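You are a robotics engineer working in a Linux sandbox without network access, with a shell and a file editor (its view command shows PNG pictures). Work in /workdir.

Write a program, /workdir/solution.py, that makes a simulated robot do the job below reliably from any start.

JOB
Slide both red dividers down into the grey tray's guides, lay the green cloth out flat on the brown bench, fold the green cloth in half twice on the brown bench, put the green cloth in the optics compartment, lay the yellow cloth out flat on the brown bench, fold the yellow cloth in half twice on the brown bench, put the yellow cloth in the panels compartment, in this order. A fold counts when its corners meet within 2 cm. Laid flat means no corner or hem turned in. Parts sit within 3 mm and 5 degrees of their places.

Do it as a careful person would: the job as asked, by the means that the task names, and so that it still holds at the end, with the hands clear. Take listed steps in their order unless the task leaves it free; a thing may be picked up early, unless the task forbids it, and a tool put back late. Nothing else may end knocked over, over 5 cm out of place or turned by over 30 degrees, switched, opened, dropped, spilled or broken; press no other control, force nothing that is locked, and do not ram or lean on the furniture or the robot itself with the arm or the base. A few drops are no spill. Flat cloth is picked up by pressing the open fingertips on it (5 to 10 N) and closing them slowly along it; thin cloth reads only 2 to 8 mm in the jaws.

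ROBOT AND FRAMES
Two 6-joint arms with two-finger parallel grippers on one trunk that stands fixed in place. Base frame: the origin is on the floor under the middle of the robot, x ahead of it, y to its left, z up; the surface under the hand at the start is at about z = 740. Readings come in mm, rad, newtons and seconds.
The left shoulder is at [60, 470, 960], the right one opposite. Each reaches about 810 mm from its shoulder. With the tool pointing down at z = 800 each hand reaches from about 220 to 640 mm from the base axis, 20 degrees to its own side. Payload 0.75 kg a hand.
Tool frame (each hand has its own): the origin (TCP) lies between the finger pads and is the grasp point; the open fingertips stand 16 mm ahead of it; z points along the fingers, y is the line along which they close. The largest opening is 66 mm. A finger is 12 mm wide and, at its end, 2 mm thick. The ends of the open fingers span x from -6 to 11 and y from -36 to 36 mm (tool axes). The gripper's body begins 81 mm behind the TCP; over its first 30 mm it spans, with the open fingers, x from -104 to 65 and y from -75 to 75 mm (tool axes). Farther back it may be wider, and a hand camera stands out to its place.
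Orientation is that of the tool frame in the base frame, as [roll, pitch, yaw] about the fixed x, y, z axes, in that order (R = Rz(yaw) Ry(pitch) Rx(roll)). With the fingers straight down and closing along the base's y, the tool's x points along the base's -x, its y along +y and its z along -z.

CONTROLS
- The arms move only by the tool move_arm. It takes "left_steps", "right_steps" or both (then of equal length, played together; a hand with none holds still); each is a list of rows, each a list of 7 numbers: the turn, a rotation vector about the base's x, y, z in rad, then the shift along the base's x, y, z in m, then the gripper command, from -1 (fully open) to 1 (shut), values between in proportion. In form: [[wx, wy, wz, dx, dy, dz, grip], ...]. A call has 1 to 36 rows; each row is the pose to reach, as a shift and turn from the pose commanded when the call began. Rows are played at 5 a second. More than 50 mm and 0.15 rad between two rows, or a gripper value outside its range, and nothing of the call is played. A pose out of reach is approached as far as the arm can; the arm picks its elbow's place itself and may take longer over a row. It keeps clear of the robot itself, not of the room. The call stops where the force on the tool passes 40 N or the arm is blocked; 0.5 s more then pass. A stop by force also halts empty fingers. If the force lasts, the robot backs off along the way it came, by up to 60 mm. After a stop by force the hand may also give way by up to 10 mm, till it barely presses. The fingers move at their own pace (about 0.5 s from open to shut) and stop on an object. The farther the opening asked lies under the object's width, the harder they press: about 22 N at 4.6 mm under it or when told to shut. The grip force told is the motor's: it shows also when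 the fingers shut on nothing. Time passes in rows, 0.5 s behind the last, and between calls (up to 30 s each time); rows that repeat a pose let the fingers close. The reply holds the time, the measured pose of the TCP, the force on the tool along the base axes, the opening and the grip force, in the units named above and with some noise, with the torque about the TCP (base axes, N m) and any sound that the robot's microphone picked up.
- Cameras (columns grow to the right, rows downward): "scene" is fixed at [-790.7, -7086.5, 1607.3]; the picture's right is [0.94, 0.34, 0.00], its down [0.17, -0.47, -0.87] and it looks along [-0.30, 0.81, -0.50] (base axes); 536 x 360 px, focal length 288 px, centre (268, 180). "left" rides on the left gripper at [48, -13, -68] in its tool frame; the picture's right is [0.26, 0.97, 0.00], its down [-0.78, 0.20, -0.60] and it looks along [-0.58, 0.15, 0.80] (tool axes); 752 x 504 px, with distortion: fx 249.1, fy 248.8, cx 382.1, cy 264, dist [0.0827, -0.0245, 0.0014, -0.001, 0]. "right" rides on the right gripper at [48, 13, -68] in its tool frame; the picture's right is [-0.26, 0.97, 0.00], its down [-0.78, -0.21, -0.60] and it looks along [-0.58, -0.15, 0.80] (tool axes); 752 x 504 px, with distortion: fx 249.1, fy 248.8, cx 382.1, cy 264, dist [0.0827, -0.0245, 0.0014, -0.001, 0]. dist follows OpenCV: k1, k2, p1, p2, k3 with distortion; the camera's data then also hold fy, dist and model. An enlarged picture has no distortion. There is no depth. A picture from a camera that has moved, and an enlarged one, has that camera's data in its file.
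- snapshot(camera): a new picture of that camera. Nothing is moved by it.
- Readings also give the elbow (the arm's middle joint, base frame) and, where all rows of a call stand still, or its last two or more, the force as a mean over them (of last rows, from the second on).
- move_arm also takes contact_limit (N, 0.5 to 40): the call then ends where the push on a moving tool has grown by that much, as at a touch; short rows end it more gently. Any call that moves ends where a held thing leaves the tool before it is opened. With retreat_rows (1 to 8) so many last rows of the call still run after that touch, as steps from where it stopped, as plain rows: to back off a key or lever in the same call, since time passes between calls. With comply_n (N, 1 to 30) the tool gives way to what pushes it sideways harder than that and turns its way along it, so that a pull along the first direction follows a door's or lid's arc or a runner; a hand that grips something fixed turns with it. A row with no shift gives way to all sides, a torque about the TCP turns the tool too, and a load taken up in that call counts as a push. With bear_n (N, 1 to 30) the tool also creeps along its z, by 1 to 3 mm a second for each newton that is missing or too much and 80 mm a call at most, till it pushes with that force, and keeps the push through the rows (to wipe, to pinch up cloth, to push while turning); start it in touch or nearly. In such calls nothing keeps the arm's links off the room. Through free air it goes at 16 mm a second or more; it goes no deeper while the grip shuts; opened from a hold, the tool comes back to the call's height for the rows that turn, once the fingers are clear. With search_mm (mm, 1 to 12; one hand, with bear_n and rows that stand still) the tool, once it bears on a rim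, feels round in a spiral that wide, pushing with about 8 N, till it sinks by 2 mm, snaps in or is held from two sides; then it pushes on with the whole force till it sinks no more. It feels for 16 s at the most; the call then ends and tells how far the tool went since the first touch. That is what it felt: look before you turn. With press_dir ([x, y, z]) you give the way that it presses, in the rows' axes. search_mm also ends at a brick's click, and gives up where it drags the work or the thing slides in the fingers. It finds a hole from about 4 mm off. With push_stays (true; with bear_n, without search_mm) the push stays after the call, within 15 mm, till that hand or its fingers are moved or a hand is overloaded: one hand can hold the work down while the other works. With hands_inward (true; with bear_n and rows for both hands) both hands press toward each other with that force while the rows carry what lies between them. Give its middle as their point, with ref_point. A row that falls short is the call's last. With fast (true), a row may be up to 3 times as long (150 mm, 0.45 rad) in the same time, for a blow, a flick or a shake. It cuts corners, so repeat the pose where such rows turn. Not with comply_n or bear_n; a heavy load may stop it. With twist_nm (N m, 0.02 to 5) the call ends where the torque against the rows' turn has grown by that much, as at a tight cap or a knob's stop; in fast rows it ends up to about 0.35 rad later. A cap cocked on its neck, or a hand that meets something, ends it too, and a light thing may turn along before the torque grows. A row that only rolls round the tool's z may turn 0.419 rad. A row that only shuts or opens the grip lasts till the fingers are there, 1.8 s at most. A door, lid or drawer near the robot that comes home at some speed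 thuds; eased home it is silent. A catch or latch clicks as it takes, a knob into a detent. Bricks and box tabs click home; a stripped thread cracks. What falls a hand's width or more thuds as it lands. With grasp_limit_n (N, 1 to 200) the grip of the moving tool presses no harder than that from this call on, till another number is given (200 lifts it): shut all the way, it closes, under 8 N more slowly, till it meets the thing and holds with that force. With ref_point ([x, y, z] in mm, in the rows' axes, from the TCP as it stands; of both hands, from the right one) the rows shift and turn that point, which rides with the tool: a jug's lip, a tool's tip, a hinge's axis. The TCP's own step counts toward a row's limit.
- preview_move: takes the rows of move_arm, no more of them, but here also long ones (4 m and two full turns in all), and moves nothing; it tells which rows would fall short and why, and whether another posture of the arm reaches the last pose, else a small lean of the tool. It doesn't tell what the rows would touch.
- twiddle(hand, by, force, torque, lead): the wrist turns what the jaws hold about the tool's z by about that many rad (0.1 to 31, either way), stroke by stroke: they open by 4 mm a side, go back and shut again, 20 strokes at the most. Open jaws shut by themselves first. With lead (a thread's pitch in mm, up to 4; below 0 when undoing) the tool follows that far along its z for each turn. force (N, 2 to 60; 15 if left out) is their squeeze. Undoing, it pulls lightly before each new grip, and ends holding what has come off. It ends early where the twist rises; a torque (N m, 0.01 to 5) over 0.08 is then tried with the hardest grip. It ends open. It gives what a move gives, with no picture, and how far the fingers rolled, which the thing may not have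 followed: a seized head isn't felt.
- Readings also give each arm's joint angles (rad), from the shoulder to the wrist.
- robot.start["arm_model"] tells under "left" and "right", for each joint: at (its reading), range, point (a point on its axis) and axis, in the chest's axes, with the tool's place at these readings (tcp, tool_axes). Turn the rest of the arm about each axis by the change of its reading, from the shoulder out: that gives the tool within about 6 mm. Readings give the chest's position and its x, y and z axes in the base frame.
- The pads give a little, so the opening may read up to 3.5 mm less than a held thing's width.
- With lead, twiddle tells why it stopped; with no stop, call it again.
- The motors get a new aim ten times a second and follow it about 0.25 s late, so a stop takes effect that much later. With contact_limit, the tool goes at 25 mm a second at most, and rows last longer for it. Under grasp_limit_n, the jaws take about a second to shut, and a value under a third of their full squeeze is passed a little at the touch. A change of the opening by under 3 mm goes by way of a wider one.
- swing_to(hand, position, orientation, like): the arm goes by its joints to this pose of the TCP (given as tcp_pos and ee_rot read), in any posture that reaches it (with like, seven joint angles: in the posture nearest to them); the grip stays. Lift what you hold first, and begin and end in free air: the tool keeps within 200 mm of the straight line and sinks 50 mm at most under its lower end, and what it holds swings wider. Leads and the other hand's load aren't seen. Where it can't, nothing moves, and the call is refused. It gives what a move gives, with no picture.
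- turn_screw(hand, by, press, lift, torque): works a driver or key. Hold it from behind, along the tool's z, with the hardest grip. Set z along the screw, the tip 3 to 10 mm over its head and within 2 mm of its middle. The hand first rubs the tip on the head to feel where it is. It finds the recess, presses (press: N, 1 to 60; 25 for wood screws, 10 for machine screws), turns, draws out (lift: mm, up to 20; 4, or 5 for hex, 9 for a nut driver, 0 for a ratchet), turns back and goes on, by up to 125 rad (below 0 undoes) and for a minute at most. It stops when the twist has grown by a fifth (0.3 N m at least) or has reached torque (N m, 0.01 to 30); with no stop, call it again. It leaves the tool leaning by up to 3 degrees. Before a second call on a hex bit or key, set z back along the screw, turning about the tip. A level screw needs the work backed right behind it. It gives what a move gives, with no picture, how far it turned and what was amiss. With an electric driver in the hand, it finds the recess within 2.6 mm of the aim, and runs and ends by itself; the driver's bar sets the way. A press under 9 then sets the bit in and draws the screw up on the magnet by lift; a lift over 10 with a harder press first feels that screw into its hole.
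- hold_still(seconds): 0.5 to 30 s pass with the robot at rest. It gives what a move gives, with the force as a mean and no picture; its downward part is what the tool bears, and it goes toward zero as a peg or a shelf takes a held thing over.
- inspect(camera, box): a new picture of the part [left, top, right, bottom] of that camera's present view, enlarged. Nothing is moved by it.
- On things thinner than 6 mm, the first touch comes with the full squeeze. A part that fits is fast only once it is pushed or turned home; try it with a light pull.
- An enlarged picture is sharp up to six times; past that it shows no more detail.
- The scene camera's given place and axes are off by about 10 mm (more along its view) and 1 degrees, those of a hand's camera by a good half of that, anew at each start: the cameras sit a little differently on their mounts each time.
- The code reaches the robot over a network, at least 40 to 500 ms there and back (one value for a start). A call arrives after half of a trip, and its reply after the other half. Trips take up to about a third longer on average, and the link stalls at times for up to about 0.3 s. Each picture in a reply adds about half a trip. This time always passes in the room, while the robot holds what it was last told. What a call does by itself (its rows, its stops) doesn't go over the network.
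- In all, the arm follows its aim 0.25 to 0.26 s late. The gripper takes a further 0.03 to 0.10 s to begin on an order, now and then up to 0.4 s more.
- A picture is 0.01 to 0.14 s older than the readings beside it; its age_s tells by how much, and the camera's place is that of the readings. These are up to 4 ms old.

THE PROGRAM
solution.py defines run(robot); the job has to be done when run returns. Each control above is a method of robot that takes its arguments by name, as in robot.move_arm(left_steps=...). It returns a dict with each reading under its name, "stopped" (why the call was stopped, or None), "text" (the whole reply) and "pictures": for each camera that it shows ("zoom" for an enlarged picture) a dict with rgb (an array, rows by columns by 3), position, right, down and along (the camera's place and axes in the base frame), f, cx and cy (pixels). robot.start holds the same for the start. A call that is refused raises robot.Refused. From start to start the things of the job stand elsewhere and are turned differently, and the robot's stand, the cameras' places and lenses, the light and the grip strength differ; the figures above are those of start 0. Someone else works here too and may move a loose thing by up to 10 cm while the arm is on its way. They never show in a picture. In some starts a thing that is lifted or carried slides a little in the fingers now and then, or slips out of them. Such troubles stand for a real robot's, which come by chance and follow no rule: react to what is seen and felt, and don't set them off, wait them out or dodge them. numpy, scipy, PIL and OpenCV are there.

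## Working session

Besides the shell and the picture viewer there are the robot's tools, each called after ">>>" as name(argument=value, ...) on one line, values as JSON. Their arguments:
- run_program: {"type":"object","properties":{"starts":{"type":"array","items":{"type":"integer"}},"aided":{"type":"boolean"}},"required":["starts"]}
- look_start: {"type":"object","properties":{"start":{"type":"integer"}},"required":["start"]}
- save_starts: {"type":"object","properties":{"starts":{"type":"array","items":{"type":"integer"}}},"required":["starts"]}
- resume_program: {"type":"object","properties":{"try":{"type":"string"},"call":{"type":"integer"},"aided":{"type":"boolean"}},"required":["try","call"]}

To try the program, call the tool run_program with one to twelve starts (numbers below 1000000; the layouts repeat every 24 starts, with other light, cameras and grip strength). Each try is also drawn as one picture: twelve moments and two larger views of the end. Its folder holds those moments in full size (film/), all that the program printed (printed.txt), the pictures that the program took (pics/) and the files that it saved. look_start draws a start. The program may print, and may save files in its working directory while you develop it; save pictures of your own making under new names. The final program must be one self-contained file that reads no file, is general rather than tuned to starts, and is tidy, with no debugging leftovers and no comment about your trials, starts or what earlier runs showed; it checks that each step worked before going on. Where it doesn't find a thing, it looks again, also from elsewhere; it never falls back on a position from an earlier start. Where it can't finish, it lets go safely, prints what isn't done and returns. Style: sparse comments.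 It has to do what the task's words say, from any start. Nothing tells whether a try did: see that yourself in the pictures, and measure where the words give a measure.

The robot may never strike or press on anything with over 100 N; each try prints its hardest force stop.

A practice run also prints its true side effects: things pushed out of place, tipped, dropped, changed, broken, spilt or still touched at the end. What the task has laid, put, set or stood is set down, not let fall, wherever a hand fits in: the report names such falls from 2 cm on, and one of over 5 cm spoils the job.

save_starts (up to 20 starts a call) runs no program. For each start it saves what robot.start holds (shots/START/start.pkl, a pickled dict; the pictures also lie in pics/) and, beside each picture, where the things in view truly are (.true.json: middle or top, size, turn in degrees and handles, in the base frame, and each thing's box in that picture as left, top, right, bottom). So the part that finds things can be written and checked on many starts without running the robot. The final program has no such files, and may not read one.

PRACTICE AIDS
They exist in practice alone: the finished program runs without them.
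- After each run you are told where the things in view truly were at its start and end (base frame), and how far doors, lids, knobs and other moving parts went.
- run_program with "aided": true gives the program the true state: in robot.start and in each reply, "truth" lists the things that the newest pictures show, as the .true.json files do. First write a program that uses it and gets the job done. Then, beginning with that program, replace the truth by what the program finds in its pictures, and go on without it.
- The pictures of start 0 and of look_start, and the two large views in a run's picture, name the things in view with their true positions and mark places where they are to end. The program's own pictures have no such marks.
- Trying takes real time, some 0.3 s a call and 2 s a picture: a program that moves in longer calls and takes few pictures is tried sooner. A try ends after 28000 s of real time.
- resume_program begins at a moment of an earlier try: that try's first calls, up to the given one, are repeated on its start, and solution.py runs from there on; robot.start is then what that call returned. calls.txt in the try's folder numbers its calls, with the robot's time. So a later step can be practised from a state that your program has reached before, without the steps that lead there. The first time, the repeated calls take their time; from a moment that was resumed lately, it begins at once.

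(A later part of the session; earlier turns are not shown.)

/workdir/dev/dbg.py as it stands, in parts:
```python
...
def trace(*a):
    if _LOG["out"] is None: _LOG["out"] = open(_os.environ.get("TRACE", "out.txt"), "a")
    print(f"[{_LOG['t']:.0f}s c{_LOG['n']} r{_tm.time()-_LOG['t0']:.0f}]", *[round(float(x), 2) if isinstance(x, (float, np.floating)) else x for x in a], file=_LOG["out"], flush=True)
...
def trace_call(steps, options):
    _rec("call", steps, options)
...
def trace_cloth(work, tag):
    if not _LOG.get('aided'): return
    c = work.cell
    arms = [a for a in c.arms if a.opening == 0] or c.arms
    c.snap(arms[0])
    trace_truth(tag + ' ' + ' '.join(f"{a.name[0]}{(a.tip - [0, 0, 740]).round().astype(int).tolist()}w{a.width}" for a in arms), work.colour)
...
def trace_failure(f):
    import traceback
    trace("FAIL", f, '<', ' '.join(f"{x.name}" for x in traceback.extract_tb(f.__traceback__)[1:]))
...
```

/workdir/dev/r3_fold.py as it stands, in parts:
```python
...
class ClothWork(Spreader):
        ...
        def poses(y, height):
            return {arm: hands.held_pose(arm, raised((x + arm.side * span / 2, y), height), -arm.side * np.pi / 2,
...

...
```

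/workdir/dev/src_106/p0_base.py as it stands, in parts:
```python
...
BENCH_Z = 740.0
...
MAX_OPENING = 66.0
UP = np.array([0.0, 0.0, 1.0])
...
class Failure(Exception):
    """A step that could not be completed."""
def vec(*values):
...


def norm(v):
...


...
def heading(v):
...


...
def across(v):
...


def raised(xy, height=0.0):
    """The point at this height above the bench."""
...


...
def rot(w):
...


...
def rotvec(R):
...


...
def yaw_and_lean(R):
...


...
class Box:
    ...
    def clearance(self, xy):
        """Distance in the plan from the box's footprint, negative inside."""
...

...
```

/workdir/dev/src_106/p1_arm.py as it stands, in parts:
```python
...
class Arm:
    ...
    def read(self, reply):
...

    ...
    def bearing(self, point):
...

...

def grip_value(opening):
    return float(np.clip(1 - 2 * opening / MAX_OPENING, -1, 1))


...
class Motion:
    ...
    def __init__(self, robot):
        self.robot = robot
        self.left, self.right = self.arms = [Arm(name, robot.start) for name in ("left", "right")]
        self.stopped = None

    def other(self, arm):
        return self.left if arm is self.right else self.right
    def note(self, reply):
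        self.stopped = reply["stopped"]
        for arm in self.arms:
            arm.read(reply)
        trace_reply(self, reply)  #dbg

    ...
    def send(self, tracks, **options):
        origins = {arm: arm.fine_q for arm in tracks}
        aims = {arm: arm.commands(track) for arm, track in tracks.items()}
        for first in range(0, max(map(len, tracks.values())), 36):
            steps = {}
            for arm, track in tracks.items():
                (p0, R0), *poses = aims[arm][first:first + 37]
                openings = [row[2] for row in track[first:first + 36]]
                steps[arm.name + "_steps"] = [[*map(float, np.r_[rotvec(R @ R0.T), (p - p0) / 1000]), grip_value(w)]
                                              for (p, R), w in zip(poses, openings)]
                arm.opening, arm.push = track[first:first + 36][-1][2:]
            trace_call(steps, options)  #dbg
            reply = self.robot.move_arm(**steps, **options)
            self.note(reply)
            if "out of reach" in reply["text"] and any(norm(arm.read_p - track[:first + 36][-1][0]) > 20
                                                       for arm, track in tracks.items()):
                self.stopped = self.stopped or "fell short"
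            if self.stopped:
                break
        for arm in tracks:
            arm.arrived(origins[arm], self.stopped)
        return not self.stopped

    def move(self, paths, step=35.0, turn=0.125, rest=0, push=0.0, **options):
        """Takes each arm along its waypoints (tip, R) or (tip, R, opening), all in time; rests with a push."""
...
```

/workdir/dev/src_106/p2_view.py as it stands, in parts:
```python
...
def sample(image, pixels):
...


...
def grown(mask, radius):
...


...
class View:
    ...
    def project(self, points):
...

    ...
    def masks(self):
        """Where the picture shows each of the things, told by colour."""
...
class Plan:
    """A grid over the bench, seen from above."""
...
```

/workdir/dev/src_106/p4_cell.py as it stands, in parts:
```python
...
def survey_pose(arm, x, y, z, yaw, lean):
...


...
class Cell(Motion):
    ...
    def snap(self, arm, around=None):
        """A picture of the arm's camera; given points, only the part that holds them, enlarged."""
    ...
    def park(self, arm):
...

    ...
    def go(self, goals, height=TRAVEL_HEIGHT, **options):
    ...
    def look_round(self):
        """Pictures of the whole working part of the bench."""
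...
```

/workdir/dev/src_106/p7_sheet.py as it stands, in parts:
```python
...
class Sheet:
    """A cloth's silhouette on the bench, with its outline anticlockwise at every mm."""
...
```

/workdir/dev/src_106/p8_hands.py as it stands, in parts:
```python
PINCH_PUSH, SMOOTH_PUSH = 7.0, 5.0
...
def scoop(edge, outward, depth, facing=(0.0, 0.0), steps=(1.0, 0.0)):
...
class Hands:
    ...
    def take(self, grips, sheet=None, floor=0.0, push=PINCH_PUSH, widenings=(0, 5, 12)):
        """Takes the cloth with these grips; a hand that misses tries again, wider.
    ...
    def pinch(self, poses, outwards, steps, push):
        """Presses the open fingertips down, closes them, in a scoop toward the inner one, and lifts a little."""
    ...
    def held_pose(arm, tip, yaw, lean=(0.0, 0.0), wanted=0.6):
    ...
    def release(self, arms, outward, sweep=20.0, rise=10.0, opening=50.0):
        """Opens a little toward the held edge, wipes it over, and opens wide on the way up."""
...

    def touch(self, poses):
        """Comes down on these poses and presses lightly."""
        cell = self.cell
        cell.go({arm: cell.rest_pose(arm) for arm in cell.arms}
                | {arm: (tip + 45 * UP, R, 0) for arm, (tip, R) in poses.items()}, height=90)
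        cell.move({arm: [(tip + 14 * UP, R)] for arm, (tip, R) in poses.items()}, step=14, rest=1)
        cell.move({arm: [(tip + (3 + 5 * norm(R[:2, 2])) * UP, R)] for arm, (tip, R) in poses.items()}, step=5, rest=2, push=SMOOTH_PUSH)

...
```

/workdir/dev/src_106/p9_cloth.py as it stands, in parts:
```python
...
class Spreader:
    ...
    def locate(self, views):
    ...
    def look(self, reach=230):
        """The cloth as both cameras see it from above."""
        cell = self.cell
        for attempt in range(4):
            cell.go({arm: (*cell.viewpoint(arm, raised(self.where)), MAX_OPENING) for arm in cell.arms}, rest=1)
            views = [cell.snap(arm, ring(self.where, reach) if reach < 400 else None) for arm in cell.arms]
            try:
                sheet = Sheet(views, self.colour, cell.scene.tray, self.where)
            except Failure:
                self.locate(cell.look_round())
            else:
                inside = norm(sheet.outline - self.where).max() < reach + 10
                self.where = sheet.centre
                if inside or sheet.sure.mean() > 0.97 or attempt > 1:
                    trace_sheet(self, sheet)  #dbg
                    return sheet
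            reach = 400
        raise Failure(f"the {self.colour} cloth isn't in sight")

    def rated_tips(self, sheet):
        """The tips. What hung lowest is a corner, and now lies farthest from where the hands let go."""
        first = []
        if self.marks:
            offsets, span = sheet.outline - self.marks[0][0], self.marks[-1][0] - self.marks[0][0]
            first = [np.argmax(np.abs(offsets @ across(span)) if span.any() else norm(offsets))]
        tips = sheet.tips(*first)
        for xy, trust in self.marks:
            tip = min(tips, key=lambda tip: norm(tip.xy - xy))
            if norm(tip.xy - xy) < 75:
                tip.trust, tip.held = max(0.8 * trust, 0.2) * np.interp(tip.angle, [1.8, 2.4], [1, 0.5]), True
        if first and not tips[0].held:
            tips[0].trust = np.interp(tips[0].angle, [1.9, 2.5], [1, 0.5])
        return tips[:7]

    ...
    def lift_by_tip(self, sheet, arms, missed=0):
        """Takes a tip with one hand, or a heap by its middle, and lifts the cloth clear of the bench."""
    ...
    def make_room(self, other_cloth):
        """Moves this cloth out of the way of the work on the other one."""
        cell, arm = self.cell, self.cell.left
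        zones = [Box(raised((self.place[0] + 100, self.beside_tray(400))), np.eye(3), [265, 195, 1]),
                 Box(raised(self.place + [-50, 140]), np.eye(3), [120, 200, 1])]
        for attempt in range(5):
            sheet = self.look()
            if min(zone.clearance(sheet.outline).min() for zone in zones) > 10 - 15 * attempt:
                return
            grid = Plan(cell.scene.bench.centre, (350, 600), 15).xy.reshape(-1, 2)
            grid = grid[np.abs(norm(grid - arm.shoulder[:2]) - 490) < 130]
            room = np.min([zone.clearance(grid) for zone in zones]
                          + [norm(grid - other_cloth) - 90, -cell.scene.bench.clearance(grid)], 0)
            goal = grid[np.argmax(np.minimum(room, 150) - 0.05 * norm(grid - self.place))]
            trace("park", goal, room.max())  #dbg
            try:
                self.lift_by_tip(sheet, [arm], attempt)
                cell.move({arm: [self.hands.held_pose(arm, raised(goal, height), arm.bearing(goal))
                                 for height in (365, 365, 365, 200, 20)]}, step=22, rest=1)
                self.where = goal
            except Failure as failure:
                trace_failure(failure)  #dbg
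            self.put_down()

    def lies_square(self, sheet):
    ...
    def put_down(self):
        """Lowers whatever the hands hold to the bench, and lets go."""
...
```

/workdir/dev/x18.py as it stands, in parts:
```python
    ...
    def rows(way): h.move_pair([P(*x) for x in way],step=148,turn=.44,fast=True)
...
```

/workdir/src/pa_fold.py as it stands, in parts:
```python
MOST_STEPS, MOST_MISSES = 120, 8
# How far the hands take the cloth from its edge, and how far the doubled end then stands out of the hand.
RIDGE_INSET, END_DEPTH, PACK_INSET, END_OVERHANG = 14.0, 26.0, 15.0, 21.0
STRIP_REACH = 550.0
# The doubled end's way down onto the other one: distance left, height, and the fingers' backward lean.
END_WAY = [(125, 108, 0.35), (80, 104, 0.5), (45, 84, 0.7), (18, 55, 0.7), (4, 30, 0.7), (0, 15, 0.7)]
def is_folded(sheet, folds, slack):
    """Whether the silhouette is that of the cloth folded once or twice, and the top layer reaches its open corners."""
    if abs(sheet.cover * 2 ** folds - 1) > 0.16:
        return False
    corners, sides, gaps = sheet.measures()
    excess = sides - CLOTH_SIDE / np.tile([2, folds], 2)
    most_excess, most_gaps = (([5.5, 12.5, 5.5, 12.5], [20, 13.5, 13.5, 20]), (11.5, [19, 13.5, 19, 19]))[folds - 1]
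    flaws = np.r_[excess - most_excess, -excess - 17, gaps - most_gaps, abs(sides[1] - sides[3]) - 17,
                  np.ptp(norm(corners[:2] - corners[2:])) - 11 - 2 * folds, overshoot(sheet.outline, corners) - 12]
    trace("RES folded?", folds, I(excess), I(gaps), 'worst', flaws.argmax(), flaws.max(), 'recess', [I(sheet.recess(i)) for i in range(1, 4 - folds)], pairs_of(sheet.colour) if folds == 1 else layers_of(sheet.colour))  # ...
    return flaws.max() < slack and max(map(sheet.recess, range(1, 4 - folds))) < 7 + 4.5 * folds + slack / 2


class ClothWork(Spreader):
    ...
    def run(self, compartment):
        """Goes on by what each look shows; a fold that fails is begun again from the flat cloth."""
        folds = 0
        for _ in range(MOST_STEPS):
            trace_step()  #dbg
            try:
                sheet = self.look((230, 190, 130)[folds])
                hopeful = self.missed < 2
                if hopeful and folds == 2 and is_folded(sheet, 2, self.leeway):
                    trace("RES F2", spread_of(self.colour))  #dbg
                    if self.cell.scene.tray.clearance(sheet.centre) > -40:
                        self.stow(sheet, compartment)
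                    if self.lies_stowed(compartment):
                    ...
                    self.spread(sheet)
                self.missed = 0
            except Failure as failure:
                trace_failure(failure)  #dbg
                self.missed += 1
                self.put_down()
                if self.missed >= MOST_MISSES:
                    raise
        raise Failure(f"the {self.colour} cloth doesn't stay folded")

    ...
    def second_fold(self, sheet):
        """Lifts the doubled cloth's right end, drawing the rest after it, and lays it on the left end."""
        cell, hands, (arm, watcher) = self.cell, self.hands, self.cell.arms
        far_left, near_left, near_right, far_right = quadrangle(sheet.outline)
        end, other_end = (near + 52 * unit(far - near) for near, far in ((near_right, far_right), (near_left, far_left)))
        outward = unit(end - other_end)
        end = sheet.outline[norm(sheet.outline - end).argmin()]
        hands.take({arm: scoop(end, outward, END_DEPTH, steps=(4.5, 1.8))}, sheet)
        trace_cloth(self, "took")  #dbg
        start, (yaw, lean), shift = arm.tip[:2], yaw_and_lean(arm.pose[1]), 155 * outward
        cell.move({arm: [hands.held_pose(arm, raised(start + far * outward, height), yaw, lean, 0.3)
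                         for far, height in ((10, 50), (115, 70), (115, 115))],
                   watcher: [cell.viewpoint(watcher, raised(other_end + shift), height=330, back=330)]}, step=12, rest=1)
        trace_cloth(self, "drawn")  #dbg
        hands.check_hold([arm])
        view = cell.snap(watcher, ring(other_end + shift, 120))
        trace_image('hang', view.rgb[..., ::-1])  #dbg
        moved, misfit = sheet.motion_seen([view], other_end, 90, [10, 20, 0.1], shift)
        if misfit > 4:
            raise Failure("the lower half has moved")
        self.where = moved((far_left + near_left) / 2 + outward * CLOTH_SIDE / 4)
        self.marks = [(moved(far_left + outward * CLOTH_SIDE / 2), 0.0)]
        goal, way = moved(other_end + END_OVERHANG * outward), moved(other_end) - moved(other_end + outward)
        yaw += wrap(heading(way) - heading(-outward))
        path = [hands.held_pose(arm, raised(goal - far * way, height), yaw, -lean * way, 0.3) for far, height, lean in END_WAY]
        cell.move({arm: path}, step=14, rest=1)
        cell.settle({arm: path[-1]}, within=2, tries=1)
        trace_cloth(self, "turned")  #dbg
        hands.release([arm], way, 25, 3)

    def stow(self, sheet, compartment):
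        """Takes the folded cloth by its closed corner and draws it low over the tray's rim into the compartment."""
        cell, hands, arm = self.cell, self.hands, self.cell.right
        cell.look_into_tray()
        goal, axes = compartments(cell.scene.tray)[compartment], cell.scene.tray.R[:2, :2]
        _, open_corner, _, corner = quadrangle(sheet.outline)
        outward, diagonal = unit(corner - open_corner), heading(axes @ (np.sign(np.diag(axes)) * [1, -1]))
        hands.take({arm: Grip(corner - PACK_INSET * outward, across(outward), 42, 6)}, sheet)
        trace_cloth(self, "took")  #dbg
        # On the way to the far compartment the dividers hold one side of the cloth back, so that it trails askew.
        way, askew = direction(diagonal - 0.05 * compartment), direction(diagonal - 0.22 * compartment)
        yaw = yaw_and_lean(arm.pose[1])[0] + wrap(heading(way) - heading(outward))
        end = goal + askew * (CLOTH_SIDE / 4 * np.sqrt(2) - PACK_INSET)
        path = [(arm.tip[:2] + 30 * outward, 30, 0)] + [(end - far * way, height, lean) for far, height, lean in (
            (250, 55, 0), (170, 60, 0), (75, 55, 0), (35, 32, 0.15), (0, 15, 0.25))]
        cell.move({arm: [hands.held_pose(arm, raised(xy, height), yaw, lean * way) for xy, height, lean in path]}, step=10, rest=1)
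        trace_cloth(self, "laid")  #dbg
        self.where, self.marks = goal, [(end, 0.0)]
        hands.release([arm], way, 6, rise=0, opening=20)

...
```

```bash
cd /workdir; cat src/p5_dividers.py; sed -n 1,290p src/p6_insert.py
```

```text
GRIP_INSET = 48.0
GRIP_DEPTH = 22.0


def red_edges(view, others=()):
    """The outline of what is red, but for that of these other dividers."""
    image, masks = view.colours()[0], view.masks()
    points, normals = edge_points(masks["red"], image[..., 0] - 1.25 * image[..., 1], 2)
    outside = points + 4 * normals
    keep = ~sample(view.fingers(3) | masks["green"] | masks["yellow"], outside)
    edges = view.edges(points[keep], normals[keep])
    for box in others:
        edges = edges.without(box.corners()[box.outline(view.p)], view.p, view.R, 3.5 / norm(box.centre - view.p))
    return edges


def fit_in_slot(slot, views):
    """A divider in or on its guides. From above, an end that stands high shows farther out."""
    rises = np.arange(41)
    probes = slot.centre + np.array([[[[x, y, DIVIDER_HALF[2] + rise] for y in (-4, 0, 4)] for rise in rises]
                                     for x in DIVIDER_HALF[0] * vec(1, -1)]) @ slot.R.T
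    red = np.all([(sample(view.masks()["red"] | view.fingers(3), pixels) | ~view.shows(pixels)).any(-1)
                  for view in views for pixels in [view.project(probes)]], axis=0)
    first, second = (red * rises).max(1)
    trace("rises", first, second)  #dbg
    guess = slot.moved(UP * (first + second) / 2, slot.R[:, 1] * (second - first) / (2 * DIVIDER_HALF[0]))
    return fit_box(guess, [(red_edges(view), view.p, view.R) for view in views], [1.5, 1.5, 10, 0.02, 0.08, 0.01],
                   (0.06, 0.03, 0.015, 0.008, 0.004))


def fit_held(box, pose, sights):
    """A divider in the fingers: where it was, unless a slid or turned one explains clearly more."""
    fits = [(1.12, fit_box(box, sights, [1.5, 0.5, 1.2, 0.02, 0.015, 0.008], (0.02, 0.01, 0.005))[0])]
    for angle in (0, 0.12, -0.12, 0.3, -0.3):
        turn = pose[1][:, 1] * angle
        guess = box.moved((rot(turn) - np.eye(3)) @ (box.centre - pose[0] + 10 * pose[1][:, 2]), turn)
        fits.append((1, fit_box(guess, sights, [8, 0.3, 6, 0.01, 0.12, 0.005], (0.12, 0.06, 0.03, 0.015, 0.008, 0.004))[0]))

    def support(fit):
        which = [edges.match(fit.corners()[fit.outline(p)], p, R, 0.006)[1] for edges, p, R in sights]
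        return np.sqrt(np.bincount(np.concatenate(which), minlength=1)).sum()

    trace("fit_held", [round(support(fit), 1) for _, fit in fits])  #dbg
    return max(fits, key=lambda fit: fit[0] * support(fit[1]))[1]


def red_share(box, views):
    """The share of the box that shows red, of what no finger hides."""
    inner = np.array([[x, y, z] for x in np.linspace(-0.93, 0.93, 15) for y in (-0.4, 0.4) for z in (-0.7, 0, 0.7)])
    red = seen = 0
    for view in views:
        pixels = view.project(box.centre + (inner * box.half) @ box.R.T)
        masks = view.masks()
        clear = view.shows(pixels) & ~sample(view.fingers(3) | masks["green"] | masks["yellow"], pixels)
        red, seen = red + sample(masks["red"], pixels)[clear].sum(), seen + clear.sum()
    return red / max(seen, 20)


def stands(box):
    return abs(box.R[2, 2]) > 0.94


def find_dividers(views, bench):
    """The dividers that the views show, standing or lying, as boxes."""
    plan = Plan(bench.centre, np.ptp(bench.corners(), axis=0)[:2] / 2, 3)
    heights = (8, 22, 38, 55)
    red, seen = np.zeros((2, len(heights)) + plan.xy.shape[:2])
    for view in views:
        masks = view.masks()
        clear = ~(view.fingers(3) | masks["green"] | masks["yellow"])
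        for i, height in enumerate(heights):
            laid = plan.lookup(view, height)
            red[i] += laid(masks["red"])
            seen[i] += laid(clear)
    filled = (red >= 0.7 * seen) & (red >= 1)
    sights = [(red_edges(view), view.p, view.R) for view in views]
    standing, flat = np.eye(3), rot(vec(np.pi / 2, 0, 0))
    found = []
    for cases, least in (([(filled[:3].all(0), standing, 22)], 0.88),
                         ([(filled[0], flat, 7), (filled[1], flat, 24), (filled[2], flat, 40),
                           (filled[1:3].all(0), standing, 30), (filled[2:].all(0), standing, 52)], 0.7)):
        boxes = [fit_box(guess, sights, [15, 6, 6, 0.3, 0.1, 0.1], (0.06, 0.03, 0.015, 0.008, 0.005))[0]
                 for footprint, *pose in cases for guess in divider_guesses(plan, footprint, *pose)]
        boxes = [box for box in boxes if red_share(box, views) > 0.8]
        while boxes and len(found) < 2:
            support, share, box = max(((*explained(box, sights), box) for box in boxes), key=lambda fit: fit[0] * fit[1] ** 2)
            trace("candidate", box.centre, box.R[2], support, share)  #dbg
            boxes.remove(box)
            if support > 40 and share > least and all(norm(other.centre - box.centre) > 25 for other in found):
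                found.append(box)
                sights = [(edges.without(box.corners()[box.outline(p)], p, R, 0.012), p, R) for edges, p, R in sights]
        if len(found) == 2:
            break
    trace("dividers", [(b.centre, round(np.degrees(heading(b.R[:, 0])), 1), round(b.R[2, 2], 2)) for b in found])  #dbg
    return found


def divider_guesses(plan, footprint, posture, height):
    for blob in blobs(footprint, 60)[:3]:
        xy = plan.xy[blob]
        for _ in range(2):
            if len(xy) >= 60:
                centre, yaw, reach = longest_strip(xy, 2 * np.abs(posture[1]) @ DIVIDER_HALF)
                for along in (reach[0] + DIVIDER_HALF[0], reach[1] - DIVIDER_HALF[0]):
                    guess = Box(raised(centre + direction(yaw) * along, height), rot_z(yaw) @ posture, DIVIDER_HALF)
                    yield guess
                xy = xy[guess.clearance(xy) > 8]


def explained(box, sights):
    """How many edge points lie right on a box's outline, and their share of those round it."""
    counts = [sum(len(edges.match(box.corners()[box.outline(p)], p, R, tolerance)[0]) for edges, p, R in sights)
              for tolerance in (0.005, 0.04)]
    return counts[0], counts[0] / max(counts[1], 1)


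def longest_strip(xy, width):
    """The middle, heading and ends of the strip of this width that holds most of the points."""
    best = (0,)
    for yaw in np.arange(0, np.pi, 0.03):
        side = np.sort(xy @ across(direction(yaw)))
        counts = np.searchsorted(side, side + width) - np.arange(len(side))
        if counts.max() > best[0]:
            best = counts.max(), yaw, side[counts.argmax()] + width / 2
    _, yaw, side = best
    inside = xy[np.abs(xy @ across(direction(yaw)) - side) <= width / 2 + 0.1]
    along = (inside - inside.mean(0)) @ direction(yaw)
    return inside.mean(0), yaw, (along.min(), along.max())


def cloth_near(views, points, radius=14):
    """Whether most views that show the surroundings of one of these points show cloth there."""
    ring = points[:, None, :2] + radius * direction(np.arange(8) * np.pi / 4)
    cloth = seen = 0
    for view in views:
        pixels, masks = view.project(raised(ring, 6)), view.masks()
        shown = [sample(mask, pixels) & view.shows(pixels) for mask in (masks["green"] | masks["yellow"], masks["wood"])]
        cloth, seen = cloth + shown[0], seen + (shown[0] | shown[1])
    return bool((cloth > 0.75 * seen).any())
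CARRY_HEIGHT = 57.0
GUIDE_HEIGHT = 29.0
ROUNDS = 8
# Steps into the guides: shift along, and place and depth of the leading lower edge; roll.
ENTRY = [(0, -4, 5, 0.27), (3.5, -4, 5.5, 0.27), (-3.5, -3.5, 6, 0.27), (0, -2, 6.5, 0.27), (0, 3.5, 9, 0.27),
         (0, 2, 13, 0.1), (0, 0, 16, 0)]
# Where to aim, try after try: along the slot, and across it toward the robot.
AIMS = [(0, 0), (0, 3.5), (3, 1.5), (-3, 1.5), (0, -2.5), (5.5, 0), (-5.5, 0)]


def in_hand(box, pose):
    return Box((box.centre - pose[0]) @ pose[1], pose[1].T @ box.R, box.half)


def in_world(held, pose):
    return Box(pose[0] + pose[1] @ held.centre, pose[1] @ held.R, held.half)


def hand_for(held, box):
    """The hand's pose that puts the held thing where this box is."""
    R = box.R @ held.R.T
    return box.centre - R @ held.centre, R


def upright(xy, yaw, foot=0.0):
    return Box(raised(xy, foot + DIVIDER_HALF[2]), rot_z(yaw), DIVIDER_HALF)


def ends(box):
    return box.centre + np.outer([1, -1], box.R[:, 0]) * DIVIDER_HALF[0]


def gap_to(box, other):
    return min(norm(ends(box) - ends(other)).max(), norm(ends(box) - ends(other)[::-1]).max())


def in_guides(box, slot, height=2.5, play=8.0):
    """Whether a divider stands in this slot with neither end more than this above its seat."""
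    along, aside, above = slot.local(ends(box)).T
    return stands(box) and abs(along).max() < DIVIDER_HALF[0] + 4.5 and abs(aside).max() < play and above.max() < height


class DividerWork:
    def __init__(self, cell, views):
        self.cell, self.held = cell, None
        self.take_stock(views)

    def slot(self, side):
        tray = self.cell.scene.tray
        return upright(tray.centre + side * SLOT_OFFSET * tray.R[:, 0], heading(tray.R[:, 1]), TRAY_FLOOR - BENCH_Z)

    def take_stock(self, views):
        self.views = views
        found = find_dividers(views, self.cell.scene.bench)
        self.loose = [box for box in found if self.cell.scene.tray.clearance(box.centre) > 0]
        self.empty = [1, -1]
        if len(self.loose) < 2:
            self.check_tray()

    def check_tray(self):
        """Looks into the tray from two sides and presses down what stands high in its guides."""
        cell, arm = self.cell, self.cell.right
        for attempt in range(3):
            views = cell.look_into_tray()
            fitted = {side: fit_in_slot(self.slot(side), views) for side in (1, -1)}
            fitted = {side: box for side, (box, support) in fitted.items() if support.sum() > 40
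                      and red_share(box, views) > 0.65 and in_guides(box, self.slot(side), GUIDE_HEIGHT + 7)}
            trace("in tray", {side: self.slot(side).local(ends(box)) for side, box in fitted.items()}, [(t["centre"], t["tilt"]) for t in truth("divider")])  #dbg
            [trace_box(view, *fitted.values()) for view in views]  #dbg
            high = [box for side, box in fitted.items() if not in_guides(box, self.slot(side))]
            nearly = [box for side, box in fitted.items() if box in high and in_guides(box, self.slot(side), 9, 4.5)]
            if not nearly or attempt == 2:
                break
            for box in nearly:
                self.press_down(arm, box)
        self.empty = [side for side in (1, -1) if side not in fitted or not in_guides(fitted[side], self.slot(side))]
        self.loose = [box for box in self.loose if cell.scene.tray.clearance(box.centre) > 0] + high
        if len(self.loose) < len(self.empty):
            self.loose += [box for box in find_dividers(views, cell.scene.bench) if cell.scene.tray.clearance(box.centre) <= 0
                           and all(norm(box.centre - other.centre) > 15 for other in fitted.values())]

    def press_down(self, arm, box):
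        cell = self.cell
        spot = box.centre + (max(ends(box), key=lambda end: end[2]) - box.centre) * 0.7 + UP * DIVIDER_HALF[2]
        R = tool_rotation(arm.bearing(spot) + wrap(heading(box.R[:, 1]) - arm.bearing(spot), np.pi))
        cell.go({arm: (spot + 12 * UP, R, 0)}, rest=1)
        cell.settle({arm: (spot + 8 * UP, R)})
        cell.move({arm: [(raised(spot, TRAY_FLOOR - BENCH_Z + 2 * DIVIDER_HALF[2] - 12), R)]}, step=4, rest=1)
        cell.move({arm: [(spot + 30 * UP, R)]}, step=15)

    def run(self):
        for _ in range(ROUNDS):
            try:
                if self.empty:
                    self.advance()
                    if not self.empty:
                        self.check_tray()
                if not self.empty:
                    return
            except Failure as failure:
                trace("FAIL", failure)  #dbg
                self.recover()
        raise Failure("the dividers aren't both in their guides")

    def recover(self):
        for arm in self.cell.arms:
            if self.held and arm.opening == 0 and arm.width > 7:
                box = in_world(self.held, arm.pose)
                if self.cell.scene.tray.clearance(box.centre) > 0 or box.corners()[:, 2].min() > TRAY_FLOOR + GUIDE_HEIGHT + 5:
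                    self.cell.move({arm: [(raised(arm.tip, CARRY_HEIGHT + 25), arm.pose[1])]}, step=12)
                    with suppress(Failure):
                        self.set_aside(arm)
        self.held = None
        self.cell.let_go()
        self.take_stock(self.cell.look_round())

    def advance(self):
        """Puts one divider in, or brings it to where the right hand can take it."""
        cell = self.cell
        options = [(grip[0] + 1.5 * (arm is cell.left), arm, box) for arm in cell.arms for box in self.loose
                   if stands(box) for grip in [self.grip(arm, box)] if grip]
        if not options:
            raise Failure("no divider can be taken")
        _, arm, box = min(options, key=lambda option: option[0])
        self.pick(arm, box)
        if arm is cell.right:
            self.insert(arm, self.empty[0])
        else:
            self.set_aside(arm)

    def grip(self, arm, box):
        """Cost, tip and orientation of the plainest way to take a standing divider, or None."""
        axis, options = unit(box.R[:2, 0]), []
        others = [other for other in self.loose if other is not box]
        if self.cell.scene.tray.clearance(box.centre) > -20:
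            others.append(self.cell.scene.tray)
        for way in (axis, -axis):
            for inset in (GRIP_INSET, 32, 68, 88, 18):
                tip = box.centre - np.r_[way, 0] * (DIVIDER_HALF[0] - inset) + UP * (DIVIDER_HALF[2] - GRIP_DEPTH)
                fingers = tip[:2] + np.outer([-18, 18], across(way))
                room = min([other.clearance(fingers).min() for other in others] + [30])
                cost = abs(inset - GRIP_INSET) / 80 + max(0, 20 - room) / 8 + 2 * cloth_near(self.views, fingers)
                options += [(cost + abs(along) + 2 * abs(aside) + 8 * aside ** 2, tip, heading(way), along * way + aside * across(way))
                            for along in np.arange(-4, 5) * 0.15 for aside in np.arange(-5, 6) * 0.1]
        for cost, tip, yaw, lean in sorted(options, key=lambda option: option[0]):
            R = tool_rotation(yaw, lean)
            if arm.ease(tip + 70 * UP, R) > 0 and min(arm.ease(tip + h * UP, R, exact=True) for h in (0, 70)) > 0.2:
                return cost, tip, R
        return None

    def others(self):
        return self.loose + [self.slot(side) for side in (1, -1) if side not in self.empty]

    def refit(self, box, view, spread):
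        found, support = fit_box(box, [(red_edges(view, self.others()), view.p, view.R)], spread,
                                 (0.12, 0.06, 0.03, 0.015, 0.008, 0.004))
        share = red_share(found, [view])
        trace("refit", box.local(found.centre), np.degrees(rotvec(box.R.T @ found.R)), support, share)  #dbg
        trace_box(view, box, found)  #dbg
        if support.sum() < 30 or share < 0.45:
            raise Failure("the divider isn't where it should be")
        return found

    def pick(self, arm, box):
        cell = self.cell
        self.loose.remove(box)
        for _ in range(3):
            grip = self.grip(arm, box)
            if grip is None:
                raise Failure("the divider is out of reach")
            _, tip, R = grip
            cell.park(cell.other(arm))
            cell.go({arm: (tip + 50 * UP, R, 44)}, rest=1)
            before, box = box, self.refit(box, cell.snap(arm), [10, 10, 1.5, 0.01, 0.02, 0.1])
            if gap_to(before, box) < 8:
                break
        aside = box.R[:, 1] @ R[:, 2]
        tip = box.centre + box.R[:, :2] @ [box.local(tip)[0], 10 * aside] + UP * (DIVIDER_HALF[2] - GRIP_DEPTH)
        if not cell.move({arm: [(tip + 30 * UP, R, 34 + 20 * abs(aside)), (tip, R)]}, step=12, rest=1):
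            raise Failure("the fingers met something over the divider")
        cell.set_opening({arm: 0}, rows=3)
        trace("grasp", arm.name, arm.width, arm.tip - tip, yaw_and_lean(R)[1], box.local(tip))  #dbg
        if not 7 < arm.width < 16:
            raise Failure("the fingers missed the divider")
        held = in_hand(box, arm.pose)
        side, along = vec(0, np.sign(held.R[1, 1]), 0), unit(held.R[:, 0] * [1, 0, 1])
        self.held = Box(held.centre * [1, 0, 1], np.stack([along, side, np.cross(along, side)], 1), DIVIDER_HALF)
        lift = max(CARRY_HEIGHT + BENCH_Z - box.corners()[:, 2].min(), 20)
        cell.move({arm: [(tip + lift * UP, R)]}, step=14, rest=1)
        if self.check_hold(arm).corners()[:, 2].min() < BENCH_Z + 20:
            raise Failure("the divider didn't come up")

    def carry(self, arm, boxes, **options):
        return self.cell.move({arm: [hand_for(self.held, box) for box in boxes]}, rest=1, **options)

    def carry_over(self, arm, box):
        """Carries the divider to this place, rising where it would dip as the hand turns."""
        poses = arm.between(arm.pose, hand_for(self.held, box), np.linspace(0, 1, 7)[1:])
        lows = [in_world(self.held, pose).corners()[:, 2].min() for pose in poses]
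        self.cell.move({arm: [(tip + UP * max(lows[-1] - low, 0), R) for (tip, R), low in zip(poses, lows)]}, step=28, rest=1)

    def check_hold(self, arm, view=None):
        """Measures how the divider sits in the fingers, and gives its place."""
        if arm.width < 7:
            raise Failure("the divider slipped out")
        view = view or self.cell.snap(arm)
        seen = fit_held(in_world(self.held, arm.pose), arm.pose, [(red_edges(view, self.others()), view.p, view.R)])
        trace_box(view, in_world(self.held, arm.pose), seen)  #dbg
        if red_share(seen, [view]) < 0.45:
            raise Failure("the divider has turned in the fingers")
        self.held = in_hand(seen, arm.pose)
        trace("held", self.held.centre, "world", seen.centre, np.degrees(rotvec(seen.R)), [(t["centre"], t["yaw"], t["tilt"]) for t in truth("divider")])  #dbg
        return seen

    def half_turn(self, arm, place):
        """No turn or a half turn of the place, whichever the hand takes better."""
        def merit(turn):
            tip, R = hand_for(self.held, place.moved(UP * CARRY_HEIGHT, turn))
            return 6 * min(arm.ease(tip, R), 0.6) - abs(arm.joints(tip - R @ TIP, R)[0][5] - arm.q[5]) / 2

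        return max((0 * UP, np.pi * UP), key=merit)

    def insert(self, arm, side):
        """Tries the aims in turn. A slanted grip is less exact and gives up soon, to take the divider anew."""
        cell, aims = self.cell, AIMS[:2 if abs(self.held.R[2, 0]) > 0.35 else None]
        turn = self.half_turn(arm, self.slot(side))
        for _ in range(len(aims) + 2):
            if not aims:
                break
            self.carry_over(arm, self.slot(side).moved(UP * (CARRY_HEIGHT - 4), turn))
            view = cell.snap(arm)
            self.check_hold(arm, view)
            if cell.scene.track_tray([view]) < 10:
                if self.enter(arm, self.slot(side).moved(0, turn), *aims.pop(0)):
                    self.release(arm)
                    return self.empty.remove(side)
                cell.move({arm: [(raised(arm.tip, CARRY_HEIGHT + 20), arm.pose[1])]}, step=10)
        raise Failure("the divider doesn't go into its guides")

    def enter(self, arm, slot, *aim):
        """Dips one lower edge into the guides, slides it up to their ribs, rights the divider and lets it down."""
        inward = np.sign((arm.shoulder - slot.centre) @ slot.R[:, 1])
        slot, edge = slot.moved(slot.R[:, :2] @ (aim * vec(1, inward))), DIVIDER_HALF * [0, inward, -1]

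        def place(along, aside, depth, roll):
            R = slot.R @ rot(vec(-inward * roll, 0, 0))
            return Box(slot.centre + slot.R @ (edge + [along, inward * aside, GUIDE_HEIGHT - depth]) - R @ edge, R, slot.half)

        over = place(0, ENTRY[0][1], -6, ENTRY[0][3])
        self.carry(arm, [over.moved(8 * UP), over], step=10, turn=0.08)
        self.cell.settle({arm: hand_for(self.held, over)}, within=1.3, tries=2)
        trace("over", over.local(in_world(self.held, arm.pose).centre))  #dbg
        free = self.carry(arm, [place(*step) for step in ENTRY], step=3.5, turn=0.05)
        here = in_world(self.held, arm.pose)
        trace("entered", aim, slot.local(ends(here)).ravel(), arm.force)  #dbg
        if not (free and arm.width > 7 and in_guides(here, slot, GUIDE_HEIGHT - 9, 4)):
            return False
        self.carry(arm, [upright(here.centre, heading(here.R[:, 0]), TRAY_FLOOR - BENCH_Z - 2)], step=5)
        trace("seated", slot.local(ends(in_world(self.held, arm.pose))).ravel(), arm.force)  #dbg
        return in_guides(in_world(self.held, arm.pose), slot, 4)

    def release(self, arm):
        self.cell.set_opening({arm: 28}, rows=2)
        self.cell.move({arm: [(arm.tip + 35 * UP, arm.pose[1]), (arm.tip + 75 * UP, arm.pose[1], 50)]}, step=18, rest=1)
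        self.held = None

    def set_aside(self, arm):
        """Stands the held divider on a free place that both hands reach."""
        cell, options = self.cell, []
        for x in range(300, 561, 20):
            for y in range(-120, 121, 20):
                for yaw in np.arange(-3, 3) * np.pi / 3 + np.pi / 2:
                    points = vec(x, y) + np.outer(np.linspace(-90, 90, 7), direction(yaw))
                    room = min([other.clearance(points).min() for other in self.loose + [cell.scene.tray]]
                               + [-cell.scene.bench.clearance(points).max(), 45])
                    far = norm(points[2:5] - cell.right.shoulder[:2]).min()
                    options.append((max(far, 560) - 6 * room + 20 * abs(np.cos(yaw)), yaw, points))
        for _, yaw, points in sorted(options, key=lambda option: option[0]):
            place = upright(points[3], yaw)
            if min(arm.ease(*hand_for(self.held, place.moved(UP * h))) for h in (0, CARRY_HEIGHT)) > 0.3 \
                    and not cloth_near(self.views, points):
                break
        else:
            raise Failure("there is no place for the divider")
        self.carry_over(arm, place.moved(UP * CARRY_HEIGHT))
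        self.check_hold(arm)
        self.carry(arm, [place.moved(UP * 10)], step=15)
        self.carry(arm, [place.moved(-UP * 2)], step=4)
        self.release(arm)
        self.loose.append(self.refit(place, cell.snap(arm), [3, 3, 4, 0.03, 0.05, 0.03]))
```

```bash
cd /workdir; python - <<'E'
import re
def sub(f,a,b):
    s=open(f).read(); assert s.count(a)==1,(f,a,s.count(a)); open(f,'w').write(s.replace(a,b))
f='src/p1_arm.py'
sub(f,'''def grip_value(opening):
    return float(np.clip(1 - 2 * opening / MAX_OPENING, -1, 1))
''','''def control_rows(poses, openings, fast):
    """The robot's rows from the first pose through the others, none longer than it allows."""
    (p0, R0), (p, R), rows = poses[0], poses[0], []
    for (next_p, next_R), opening in zip(poses[1:], openings):
        shift, turn = next_p - p, rotvec(next_R @ R.T)
        share = 1 / max(1, max(norm(shift) / 49.5, norm(turn) / 0.148) / (3 if fast else 1))
        p, R = p + share * shift, rot(share * turn) @ R
        rows.append(np.r_[rotvec(R @ R0.T), (p - p0) / 1000, np.clip(1 - 2 * opening / MAX_OPENING, -1, 1)].tolist())
    return rows
''')
sub(f,'''            steps = {}
            for arm, track in tracks.items():
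                (p0, R0), *poses = aims[arm][first:first + 37]
                openings = [row[2] for row in track[first:first + 36]]
                steps[arm.name + "_steps"] = [[*map(float, np.r_[rotvec(R @ R0.T), (p - p0) / 1000]), grip_value(w)]
                                              for (p, R), w in zip(poses, openings)]
                arm.opening, arm.push = track[first:first + 36][-1][2:]
            trace_call(steps, options)  #dbg
            reply = self.robot.move_arm(**steps, **options)
            self.note(reply)
            if "out of reach" in reply["text"] and any(norm(arm.read_p - track[:first + 36][-1][0]) > 20
                                                       for arm, track in tracks.items()):
                self.stopped = self.stopped or "fell short"
''','''            parts = {arm: track[first:first + 36] for arm, track in tracks.items()}
            steps = {arm.name + "_steps": control_rows(aims[arm][first:first + 37], [row[2] for row in part], options.get("fast"))
                     for arm, part in parts.items()}
            trace_call(steps, options)  #dbg
            try:
                reply = self.robot.move_arm(**steps, **options)
            except self.robot.Refused as refusal:
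                raise Failure(str(refusal)) from refusal
            self.note(reply)
            for arm, part in parts.items():
                goal, _, arm.opening, arm.push = part[-1]
                if "out of reach" in reply["text"] and norm(arm.read_p - goal) > 20:
                    self.stopped = self.stopped or "fell short"
''')
sub(f,'''        self.stopped = None

''','''        self.time, self.stopped = 0.0, None

''')
sub(f,'''        self.stopped = reply["stopped"]
''','''        self.time, self.stopped = reply["time_s"], reply["stopped"]
''')
f='src/pa_fold.py'
sub(f,'MOST_STEPS, MOST_MISSES = 120, 8','TIME_LIMIT, MOST_MISSES = 3600, 8')
sub(f,'14.0, 26.0, 15.0, 21.0','14.0, 26.0, 15.0, 17.0')
sub(f,'STRIP_REACH = 550.0\n','STRIP_REACH = 542.0\n# The least that the jaws read on two layers.\nDOUBLED_WIDTH = 1.75\n')
sub(f,'< 7 + 4.5 * folds + slack / 2','< 7 + 4.5 * folds + slack')
sub(f,'        for _ in range(MOST_STEPS):\n','        while self.cell.time < TIME_LIMIT:\n')
sub(f,'''        raise Failure(f"the {self.colour} cloth doesn't stay folded")''','''        raise Failure(f"the {self.colour} cloth doesn't come to lie as it should")''')
sub(f,'''        hands.take({arm: scoop(end, outward, END_DEPTH, steps=(4.5, 1.8))}, sheet)
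        trace_cloth(self, "took")  #dbg
        start, (yaw, lean), shift = arm.tip[:2], yaw_and_lean(arm.pose[1]), 155 * outward
''','''        hands.take({arm: scoop(end, outward, END_DEPTH, facing=(1, 0), steps=(4.5, 1.8))}, sheet)
        trace_cloth(self, "took")  #dbg
        if arm.width < DOUBLED_WIDTH and not self.missed:
            hands.release([arm], outward, 12)
            raise Failure("the hand has taken one layer only")
        start, (yaw, lean), shift = arm.tip[:2], yaw_and_lean(arm.pose[1]), 162 * outward
''')
sub(f,'((10, 50), (115, 70), (115, 115))','((10, 50), (132, 70), (132, 115))')
sub(f,'across(outward), 42, 6)}, sheet)','across(outward), 42, 3.5)}, sheet)')
f='src/p9_cloth.py'
sub(f,'''            try:
                sheet = Sheet(views, self.colour, cell.scene.tray, self.where)
            except Failure:
                self.locate(cell.look_round())
            else:
''','''            sheet = None
            with suppress(Failure):
                sheet = Sheet(views, self.colour, cell.scene.tray, self.where)
            if not sheet or sheet.sure.mean() < 0.9:
                self.free_fingers()
            if not sheet:
                self.locate(cell.look_round())
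            else:
''')
sub(f,'''    def rated_tips(self, sheet):
''','''    def shows_at_finger(self, arm):
        view, (tip, R) = self.cell.snap(arm), arm.pose
        pixels = view.project(tip + np.outer([0.5, -0.5], R[:, 1]) * arm.width)
        return sample(grown(view.masks()[self.colour], 14), pixels).any()

    def free_fingers(self):
        """Cloth that shows at an open fingertip, even when that points across the room, has caught on it."""
        for arm in self.cell.arms:
            if self.shows_at_finger(arm):
                self.cell.go({arm: survey_pose(arm, 520, 330, BENCH_Z + 360, 0, 0.9)}, rest=1)
                if self.shows_at_finger(arm):
                    self.where, self.marks = vec(self.edge / 2 + 250, 40), []
                    self.hands.pull_off(arm, self.where)
                    raise Failure(f"the {self.colour} cloth had caught on a finger")

    def rated_tips(self, sheet):
''')
sub(f,'''            sheet = self.look()
            if min(zone.clearance(sheet.outline).min() for zone in zones) > 10 - 15 * attempt:
                return
            grid = Plan(cell.scene.bench.centre, (350, 600), 15).xy.reshape(-1, 2)
            grid = grid[np.abs(norm(grid - arm.shoulder[:2]) - 490) < 130]
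            room = np.min([zone.clearance(grid) for zone in zones]
                          + [norm(grid - other_cloth) - 90, -cell.scene.bench.clearance(grid)], 0)
            goal = grid[np.argmax(np.minimum(room, 150) - 0.05 * norm(grid - self.place))]
            trace("park", goal, room.max())  #dbg
            try:
                self.lift_by_tip(sheet, [arm], attempt)
                cell.move({arm: [self.hands.held_pose(arm, raised(goal, height), arm.bearing(goal))
                                 for height in (365, 365, 365, 200, 20)]}, step=22, rest=1)
                self.where = goal
            except Failure as failure:
                trace_failure(failure)  #dbg
            self.put_down()
''','''            with suppress(Failure):
                sheet = self.look()
                if min(zone.clearance(sheet.outline).min() for zone in zones) > 10 - 15 * attempt:
                    return
                trace("park", goal, room.max())  #dbg
                self.lift_by_tip(sheet, [arm], attempt)
                cell.move({arm: [self.hands.held_pose(arm, raised(goal, height), arm.bearing(goal))
                                 for height in (365, 365, 365, 200, 20)]}, step=22, rest=1)
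                self.where = goal
            self.put_down()
''')
sub(f,'''        for attempt in range(5):
            with suppress(Failure):
                sheet = self.look()
''','''        grid = Plan(cell.scene.bench.centre, (350, 600), 15).xy.reshape(-1, 2)
        grid = grid[np.abs(norm(grid - arm.shoulder[:2]) - 490) < 130]
        room = np.min([zone.clearance(grid) for zone in zones] + [norm(grid - other_cloth) - 90, -cell.scene.bench.clearance(grid)], 0)
        goal = grid[np.argmax(np.minimum(room, 150) - 0.05 * norm(grid - self.place))]
        for attempt in range(5):
            with suppress(Failure):
                sheet = self.look()
''')
f='src/p8_hands.py'
sub(f,'''    def touch(self, poses):
''','''    def pull_off(self, arm, spot):
        """Trails the cloth that hangs from a finger over this spot, holds it there with the other hand, and draws away."""
        cell, other, way = self.cell, self.cell.other(arm), vec(0, arm.side)

        def pose(far, height, lean):
            return self.held_pose(arm, raised(spot + far * way, height), heading(-way), -lean * way)

        cell.park(other)
        cell.move({arm: [(*pose(*step), 0) for step in ((-80, 340, 0.3), (-70, 150, 0.3), (30, 70, 0.5), (120, 8, 0.6))]}, step=22, rest=1)
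        tip, R = self.held_pose(other, raised(spot), heading(way), 0.45 * way)
        cell.go({other: (tip + 40 * UP, R, 56)}, rest=1)
        self.pinch({other: (tip, R)}, {other: np.zeros(3)}, {other: (0, 0)}, PINCH_PUSH)
        cell.move({arm: [(*pose(*step), 40) for step in ((125, 20, 0.6), (170, 100, 0.7), (250, 330, 0.6))]}, step=16, rest=1)

    def touch(self, poses):
''')
E
grep -n "grip_value\|MOST_STEPS" src/*.py dev/dbg.py; tail -8 dev/dbg.py; python dev/build.py; cat dev/x37.py; sed -n 128,237p src/p2_view.py
```

```text
def layers_of(colour):
    t = true_cloth(colour)
    if t is None: return 'no truth'
    p = t[0][np.argsort(t[0][:, 2])]; return f"{I(p - p[0] * [1, 1, 0] - [0, 0, 740])} planar {norm((p[:, None] - p)[..., :2]).max():.0f}"

DEADLINE = None
def trace_step():
    if DEADLINE and _tm.time() > DEADLINE: trace('RES out of time'); raise Failure('out of time')
built 2518 lines
def run(robot):
    global P
    job = next_job(); P = dict(where=(415, 0), colour='green', do='q12s', comp=0); P.update(eval('dict(' + job + ')')); SQ.update(P.get('sq', {}))
    trace(job, _tm.strftime('%T'))
    c = resumed(robot, P['base']); w = work_on(c, P['colour'], P['where']); out = []
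    sheet = w.look(230 if '1' in P['do'] or 'q' in P['do'] else 190)
    try:
        for d in P['do']:
            if d == 'q':
                out += [flat_of(w.colour)]; w.square_up(sheet); sheet = w.look(); out += ['Q', flat_of(w.colour)]
            if d == '1':
                w.first_fold(sheet); sheet = w.look(190); out += ['F1', is_folded(sheet, 1), pairs_of(w.colour)]
            if d == '2':
                w.second_fold(sheet); sheet = w.look(140); trace_close(w, sheet); out += ['F2', is_folded(sheet, 2), spread_of(w.colour)]
            if d == 's':
                w.stow(sheet, P['comp']); out += ['stow', w.lies_stowed(P['comp']), spread_of(w.colour)]
            if d == 'r':
                w.run(P['comp']); out += ['run', spread_of(w.colour)]
    except Failure as f: trace_failure(f); out += [f]
    trace('RES', *out, _tm.strftime('%T')); result(job, '|', *out)
        self.K = np.array([[picture["f"], 0, picture["cx"]], [0, picture.get("fy", picture["f"]), picture["cy"]],
                           [0, 0, 1.0]])
        self.dist = np.array(picture.get("dist", np.zeros(5)), float)
        self.told = np.array(picture["position"], float), camera_axes(picture)
        self.posture = arm.posture(arm.q)
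        self.known_masks = None
        self.place()

    def place(self):
        self.p, self.R = self.arm.true_camera(self.posture, *self.told, self.arm.errors)

    def colours(self):
        """The smoothed picture, its log red/green and green/blue ratios, and its brightness."""
        image = cv2.GaussianBlur(self.rgb.astype(np.float32), (0, 0), 0.9) + 4
        return image, np.log(image[..., 0] / image[..., 1]), np.log(image[..., 1] / image[..., 2]), image.max(2)

    def rays(self, pixels):
        if not len(pixels):
            return np.zeros((0, 3))
        flat = cv2.undistortPointsIter(np.array(pixels, float).reshape(-1, 1, 2), self.K, self.dist, None, None,
                                       (3, 30, 1e-6))[:, 0]
        return unit(np.c_[flat, np.ones(len(flat))])

    def pixels(self, local):
        depth = np.maximum(local[..., 2], 1e-3)
        x, y = local[..., 0] / depth, local[..., 1] / depth
        r = np.minimum(x * x + y * y, 3.6)
        k1, k2, p1, p2, k3 = self.dist
        bent = np.stack([x * k + 2 * p1 * x * y + p2 * (r + 2 * x * x), y * k + p1 * (r + 2 * y * y) + 2 * p2 * x * y], -1)
        return bent * np.diag(self.K)[:2] + self.K[:2, 2]

    def project(self, points):
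        return self.pixels((points - self.p) @ self.R)

    def shows(self, pixels, margin=2):
        return ((pixels >= margin) & (pixels <= np.array(self.rgb.shape[1::-1]) - 1 - margin)).all(-1)

    def on_plane(self, pixels, height=0.0):
        rays = self.rays(pixels) @ self.R.T
        return self.p + rays * ((BENCH_Z + height - self.p[2]) / np.minimum(rays[:, 2], -1e-3))[:, None]

    def fingers(self, margin=3):
        mask = np.zeros(self.rgb.shape[:2], np.uint8)
        p, R = self.arm.mount
        for side in (1, -1):
            for part in FINGER_PARTS:
                local = ((part + [0, self.width / 2, 0]) * [1, side, 1] - p) @ R
                local[:, 2] = np.maximum(local[:, 2], 3)
                hull = cv2.convexHull((local[:, :2] / local[:, 2:]).astype(np.float32))[:, 0]
                rim = np.linspace(hull, np.roll(hull, -1, 0), 12, axis=1).reshape(-1, 2)
                cv2.fillPoly(mask, [np.rint(self.pixels(np.c_[rim, np.ones(len(rim))])).astype(np.int32)], 1)
        return grown(mask, margin)

    def masks(self):
        """Where the picture shows each of the things, told by colour."""
        if self.known_masks:
            return self.known_masks
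        _, u, v, value = self.colours()
        free = ~self.fingers(1)
        wood = (u > 0.07) & (u < 0.5) & (v > 0.09) & (v - 1.6 * u < 0.22) & (value > 45) & free
        masks = {"wood": wood,
                 "red": (u > 0.36) & (v < np.minimum(0.6 * u, u - 0.25)) & (value > 35),
                 "green": (u < -0.12) & (v > 0.08) & (value > 25),
                 "yellow": (v - 1.6 * u > 0.27) & (u > -0.08) & (v > 0.35) & (value > 50)}
        masks = {name: opened(mask, 1) for name, mask in masks.items()}
        masks["grey"] = (np.abs(u) < 0.2) & (u < 0.1) & (v < 0.15) & free
        self.known_masks = masks
        return masks

    def edges(self, points, normals):
        rays = self.rays(points)
        planes = unit(np.cross(rays, self.rays(points + across(normals)) - rays))
        return Edges(rays, planes * np.sign(((self.rays(points + normals) - rays) * planes).sum(1))[:, None])

    def wood_edges(self):
        image, masks = self.colours()[0], self.masks()
        points, normals = edge_points(masks["wood"], image[..., 0] - image[..., 2], 4)
        outside = points + 4 * normals
        keep = sample(masks["grey"], outside) & ~sample(self.fingers(5), outside)
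        return self.edges(points[keep], normals[keep])


class Plan:
    """A grid over the bench, seen from above."""

    def __init__(self, centre, reach, cell):
        self.cell = cell
        self.origin = np.array(centre[:2], float) - reach
        x, y = (np.arange(int(n)) * cell for n in np.broadcast_to(reach, 2) * 2 / cell + 1)
        self.xy = self.origin + np.stack(np.meshgrid(x, y), -1)

    def lookup(self, view, height=0.0):
        """A function that lays a picture's mask onto the grid at this height."""
        pixels = view.project(raised(self.xy, height))
        inside = view.shows(pixels)
        return lambda mask: sample(mask, pixels) & inside

    def world(self, cells):
        return self.origin + np.asarray(cells) * self.cell

    def cells(self, xy):
        return (np.asarray(xy)[..., :2] - self.origin) / self.cell


def rectangle(xy):
    """Centre, heading of the long side and half sizes of the tightest rectangle."""
    centre, size, angle = cv2.minAreaRect(xy.astype(np.float32))
    yaw = np.radians(angle) + (np.pi / 2 if size[1] > size[0] else 0)
    return np.array(centre, float), wrap(yaw, np.pi), np.sort(size)[::-1] / 2
```

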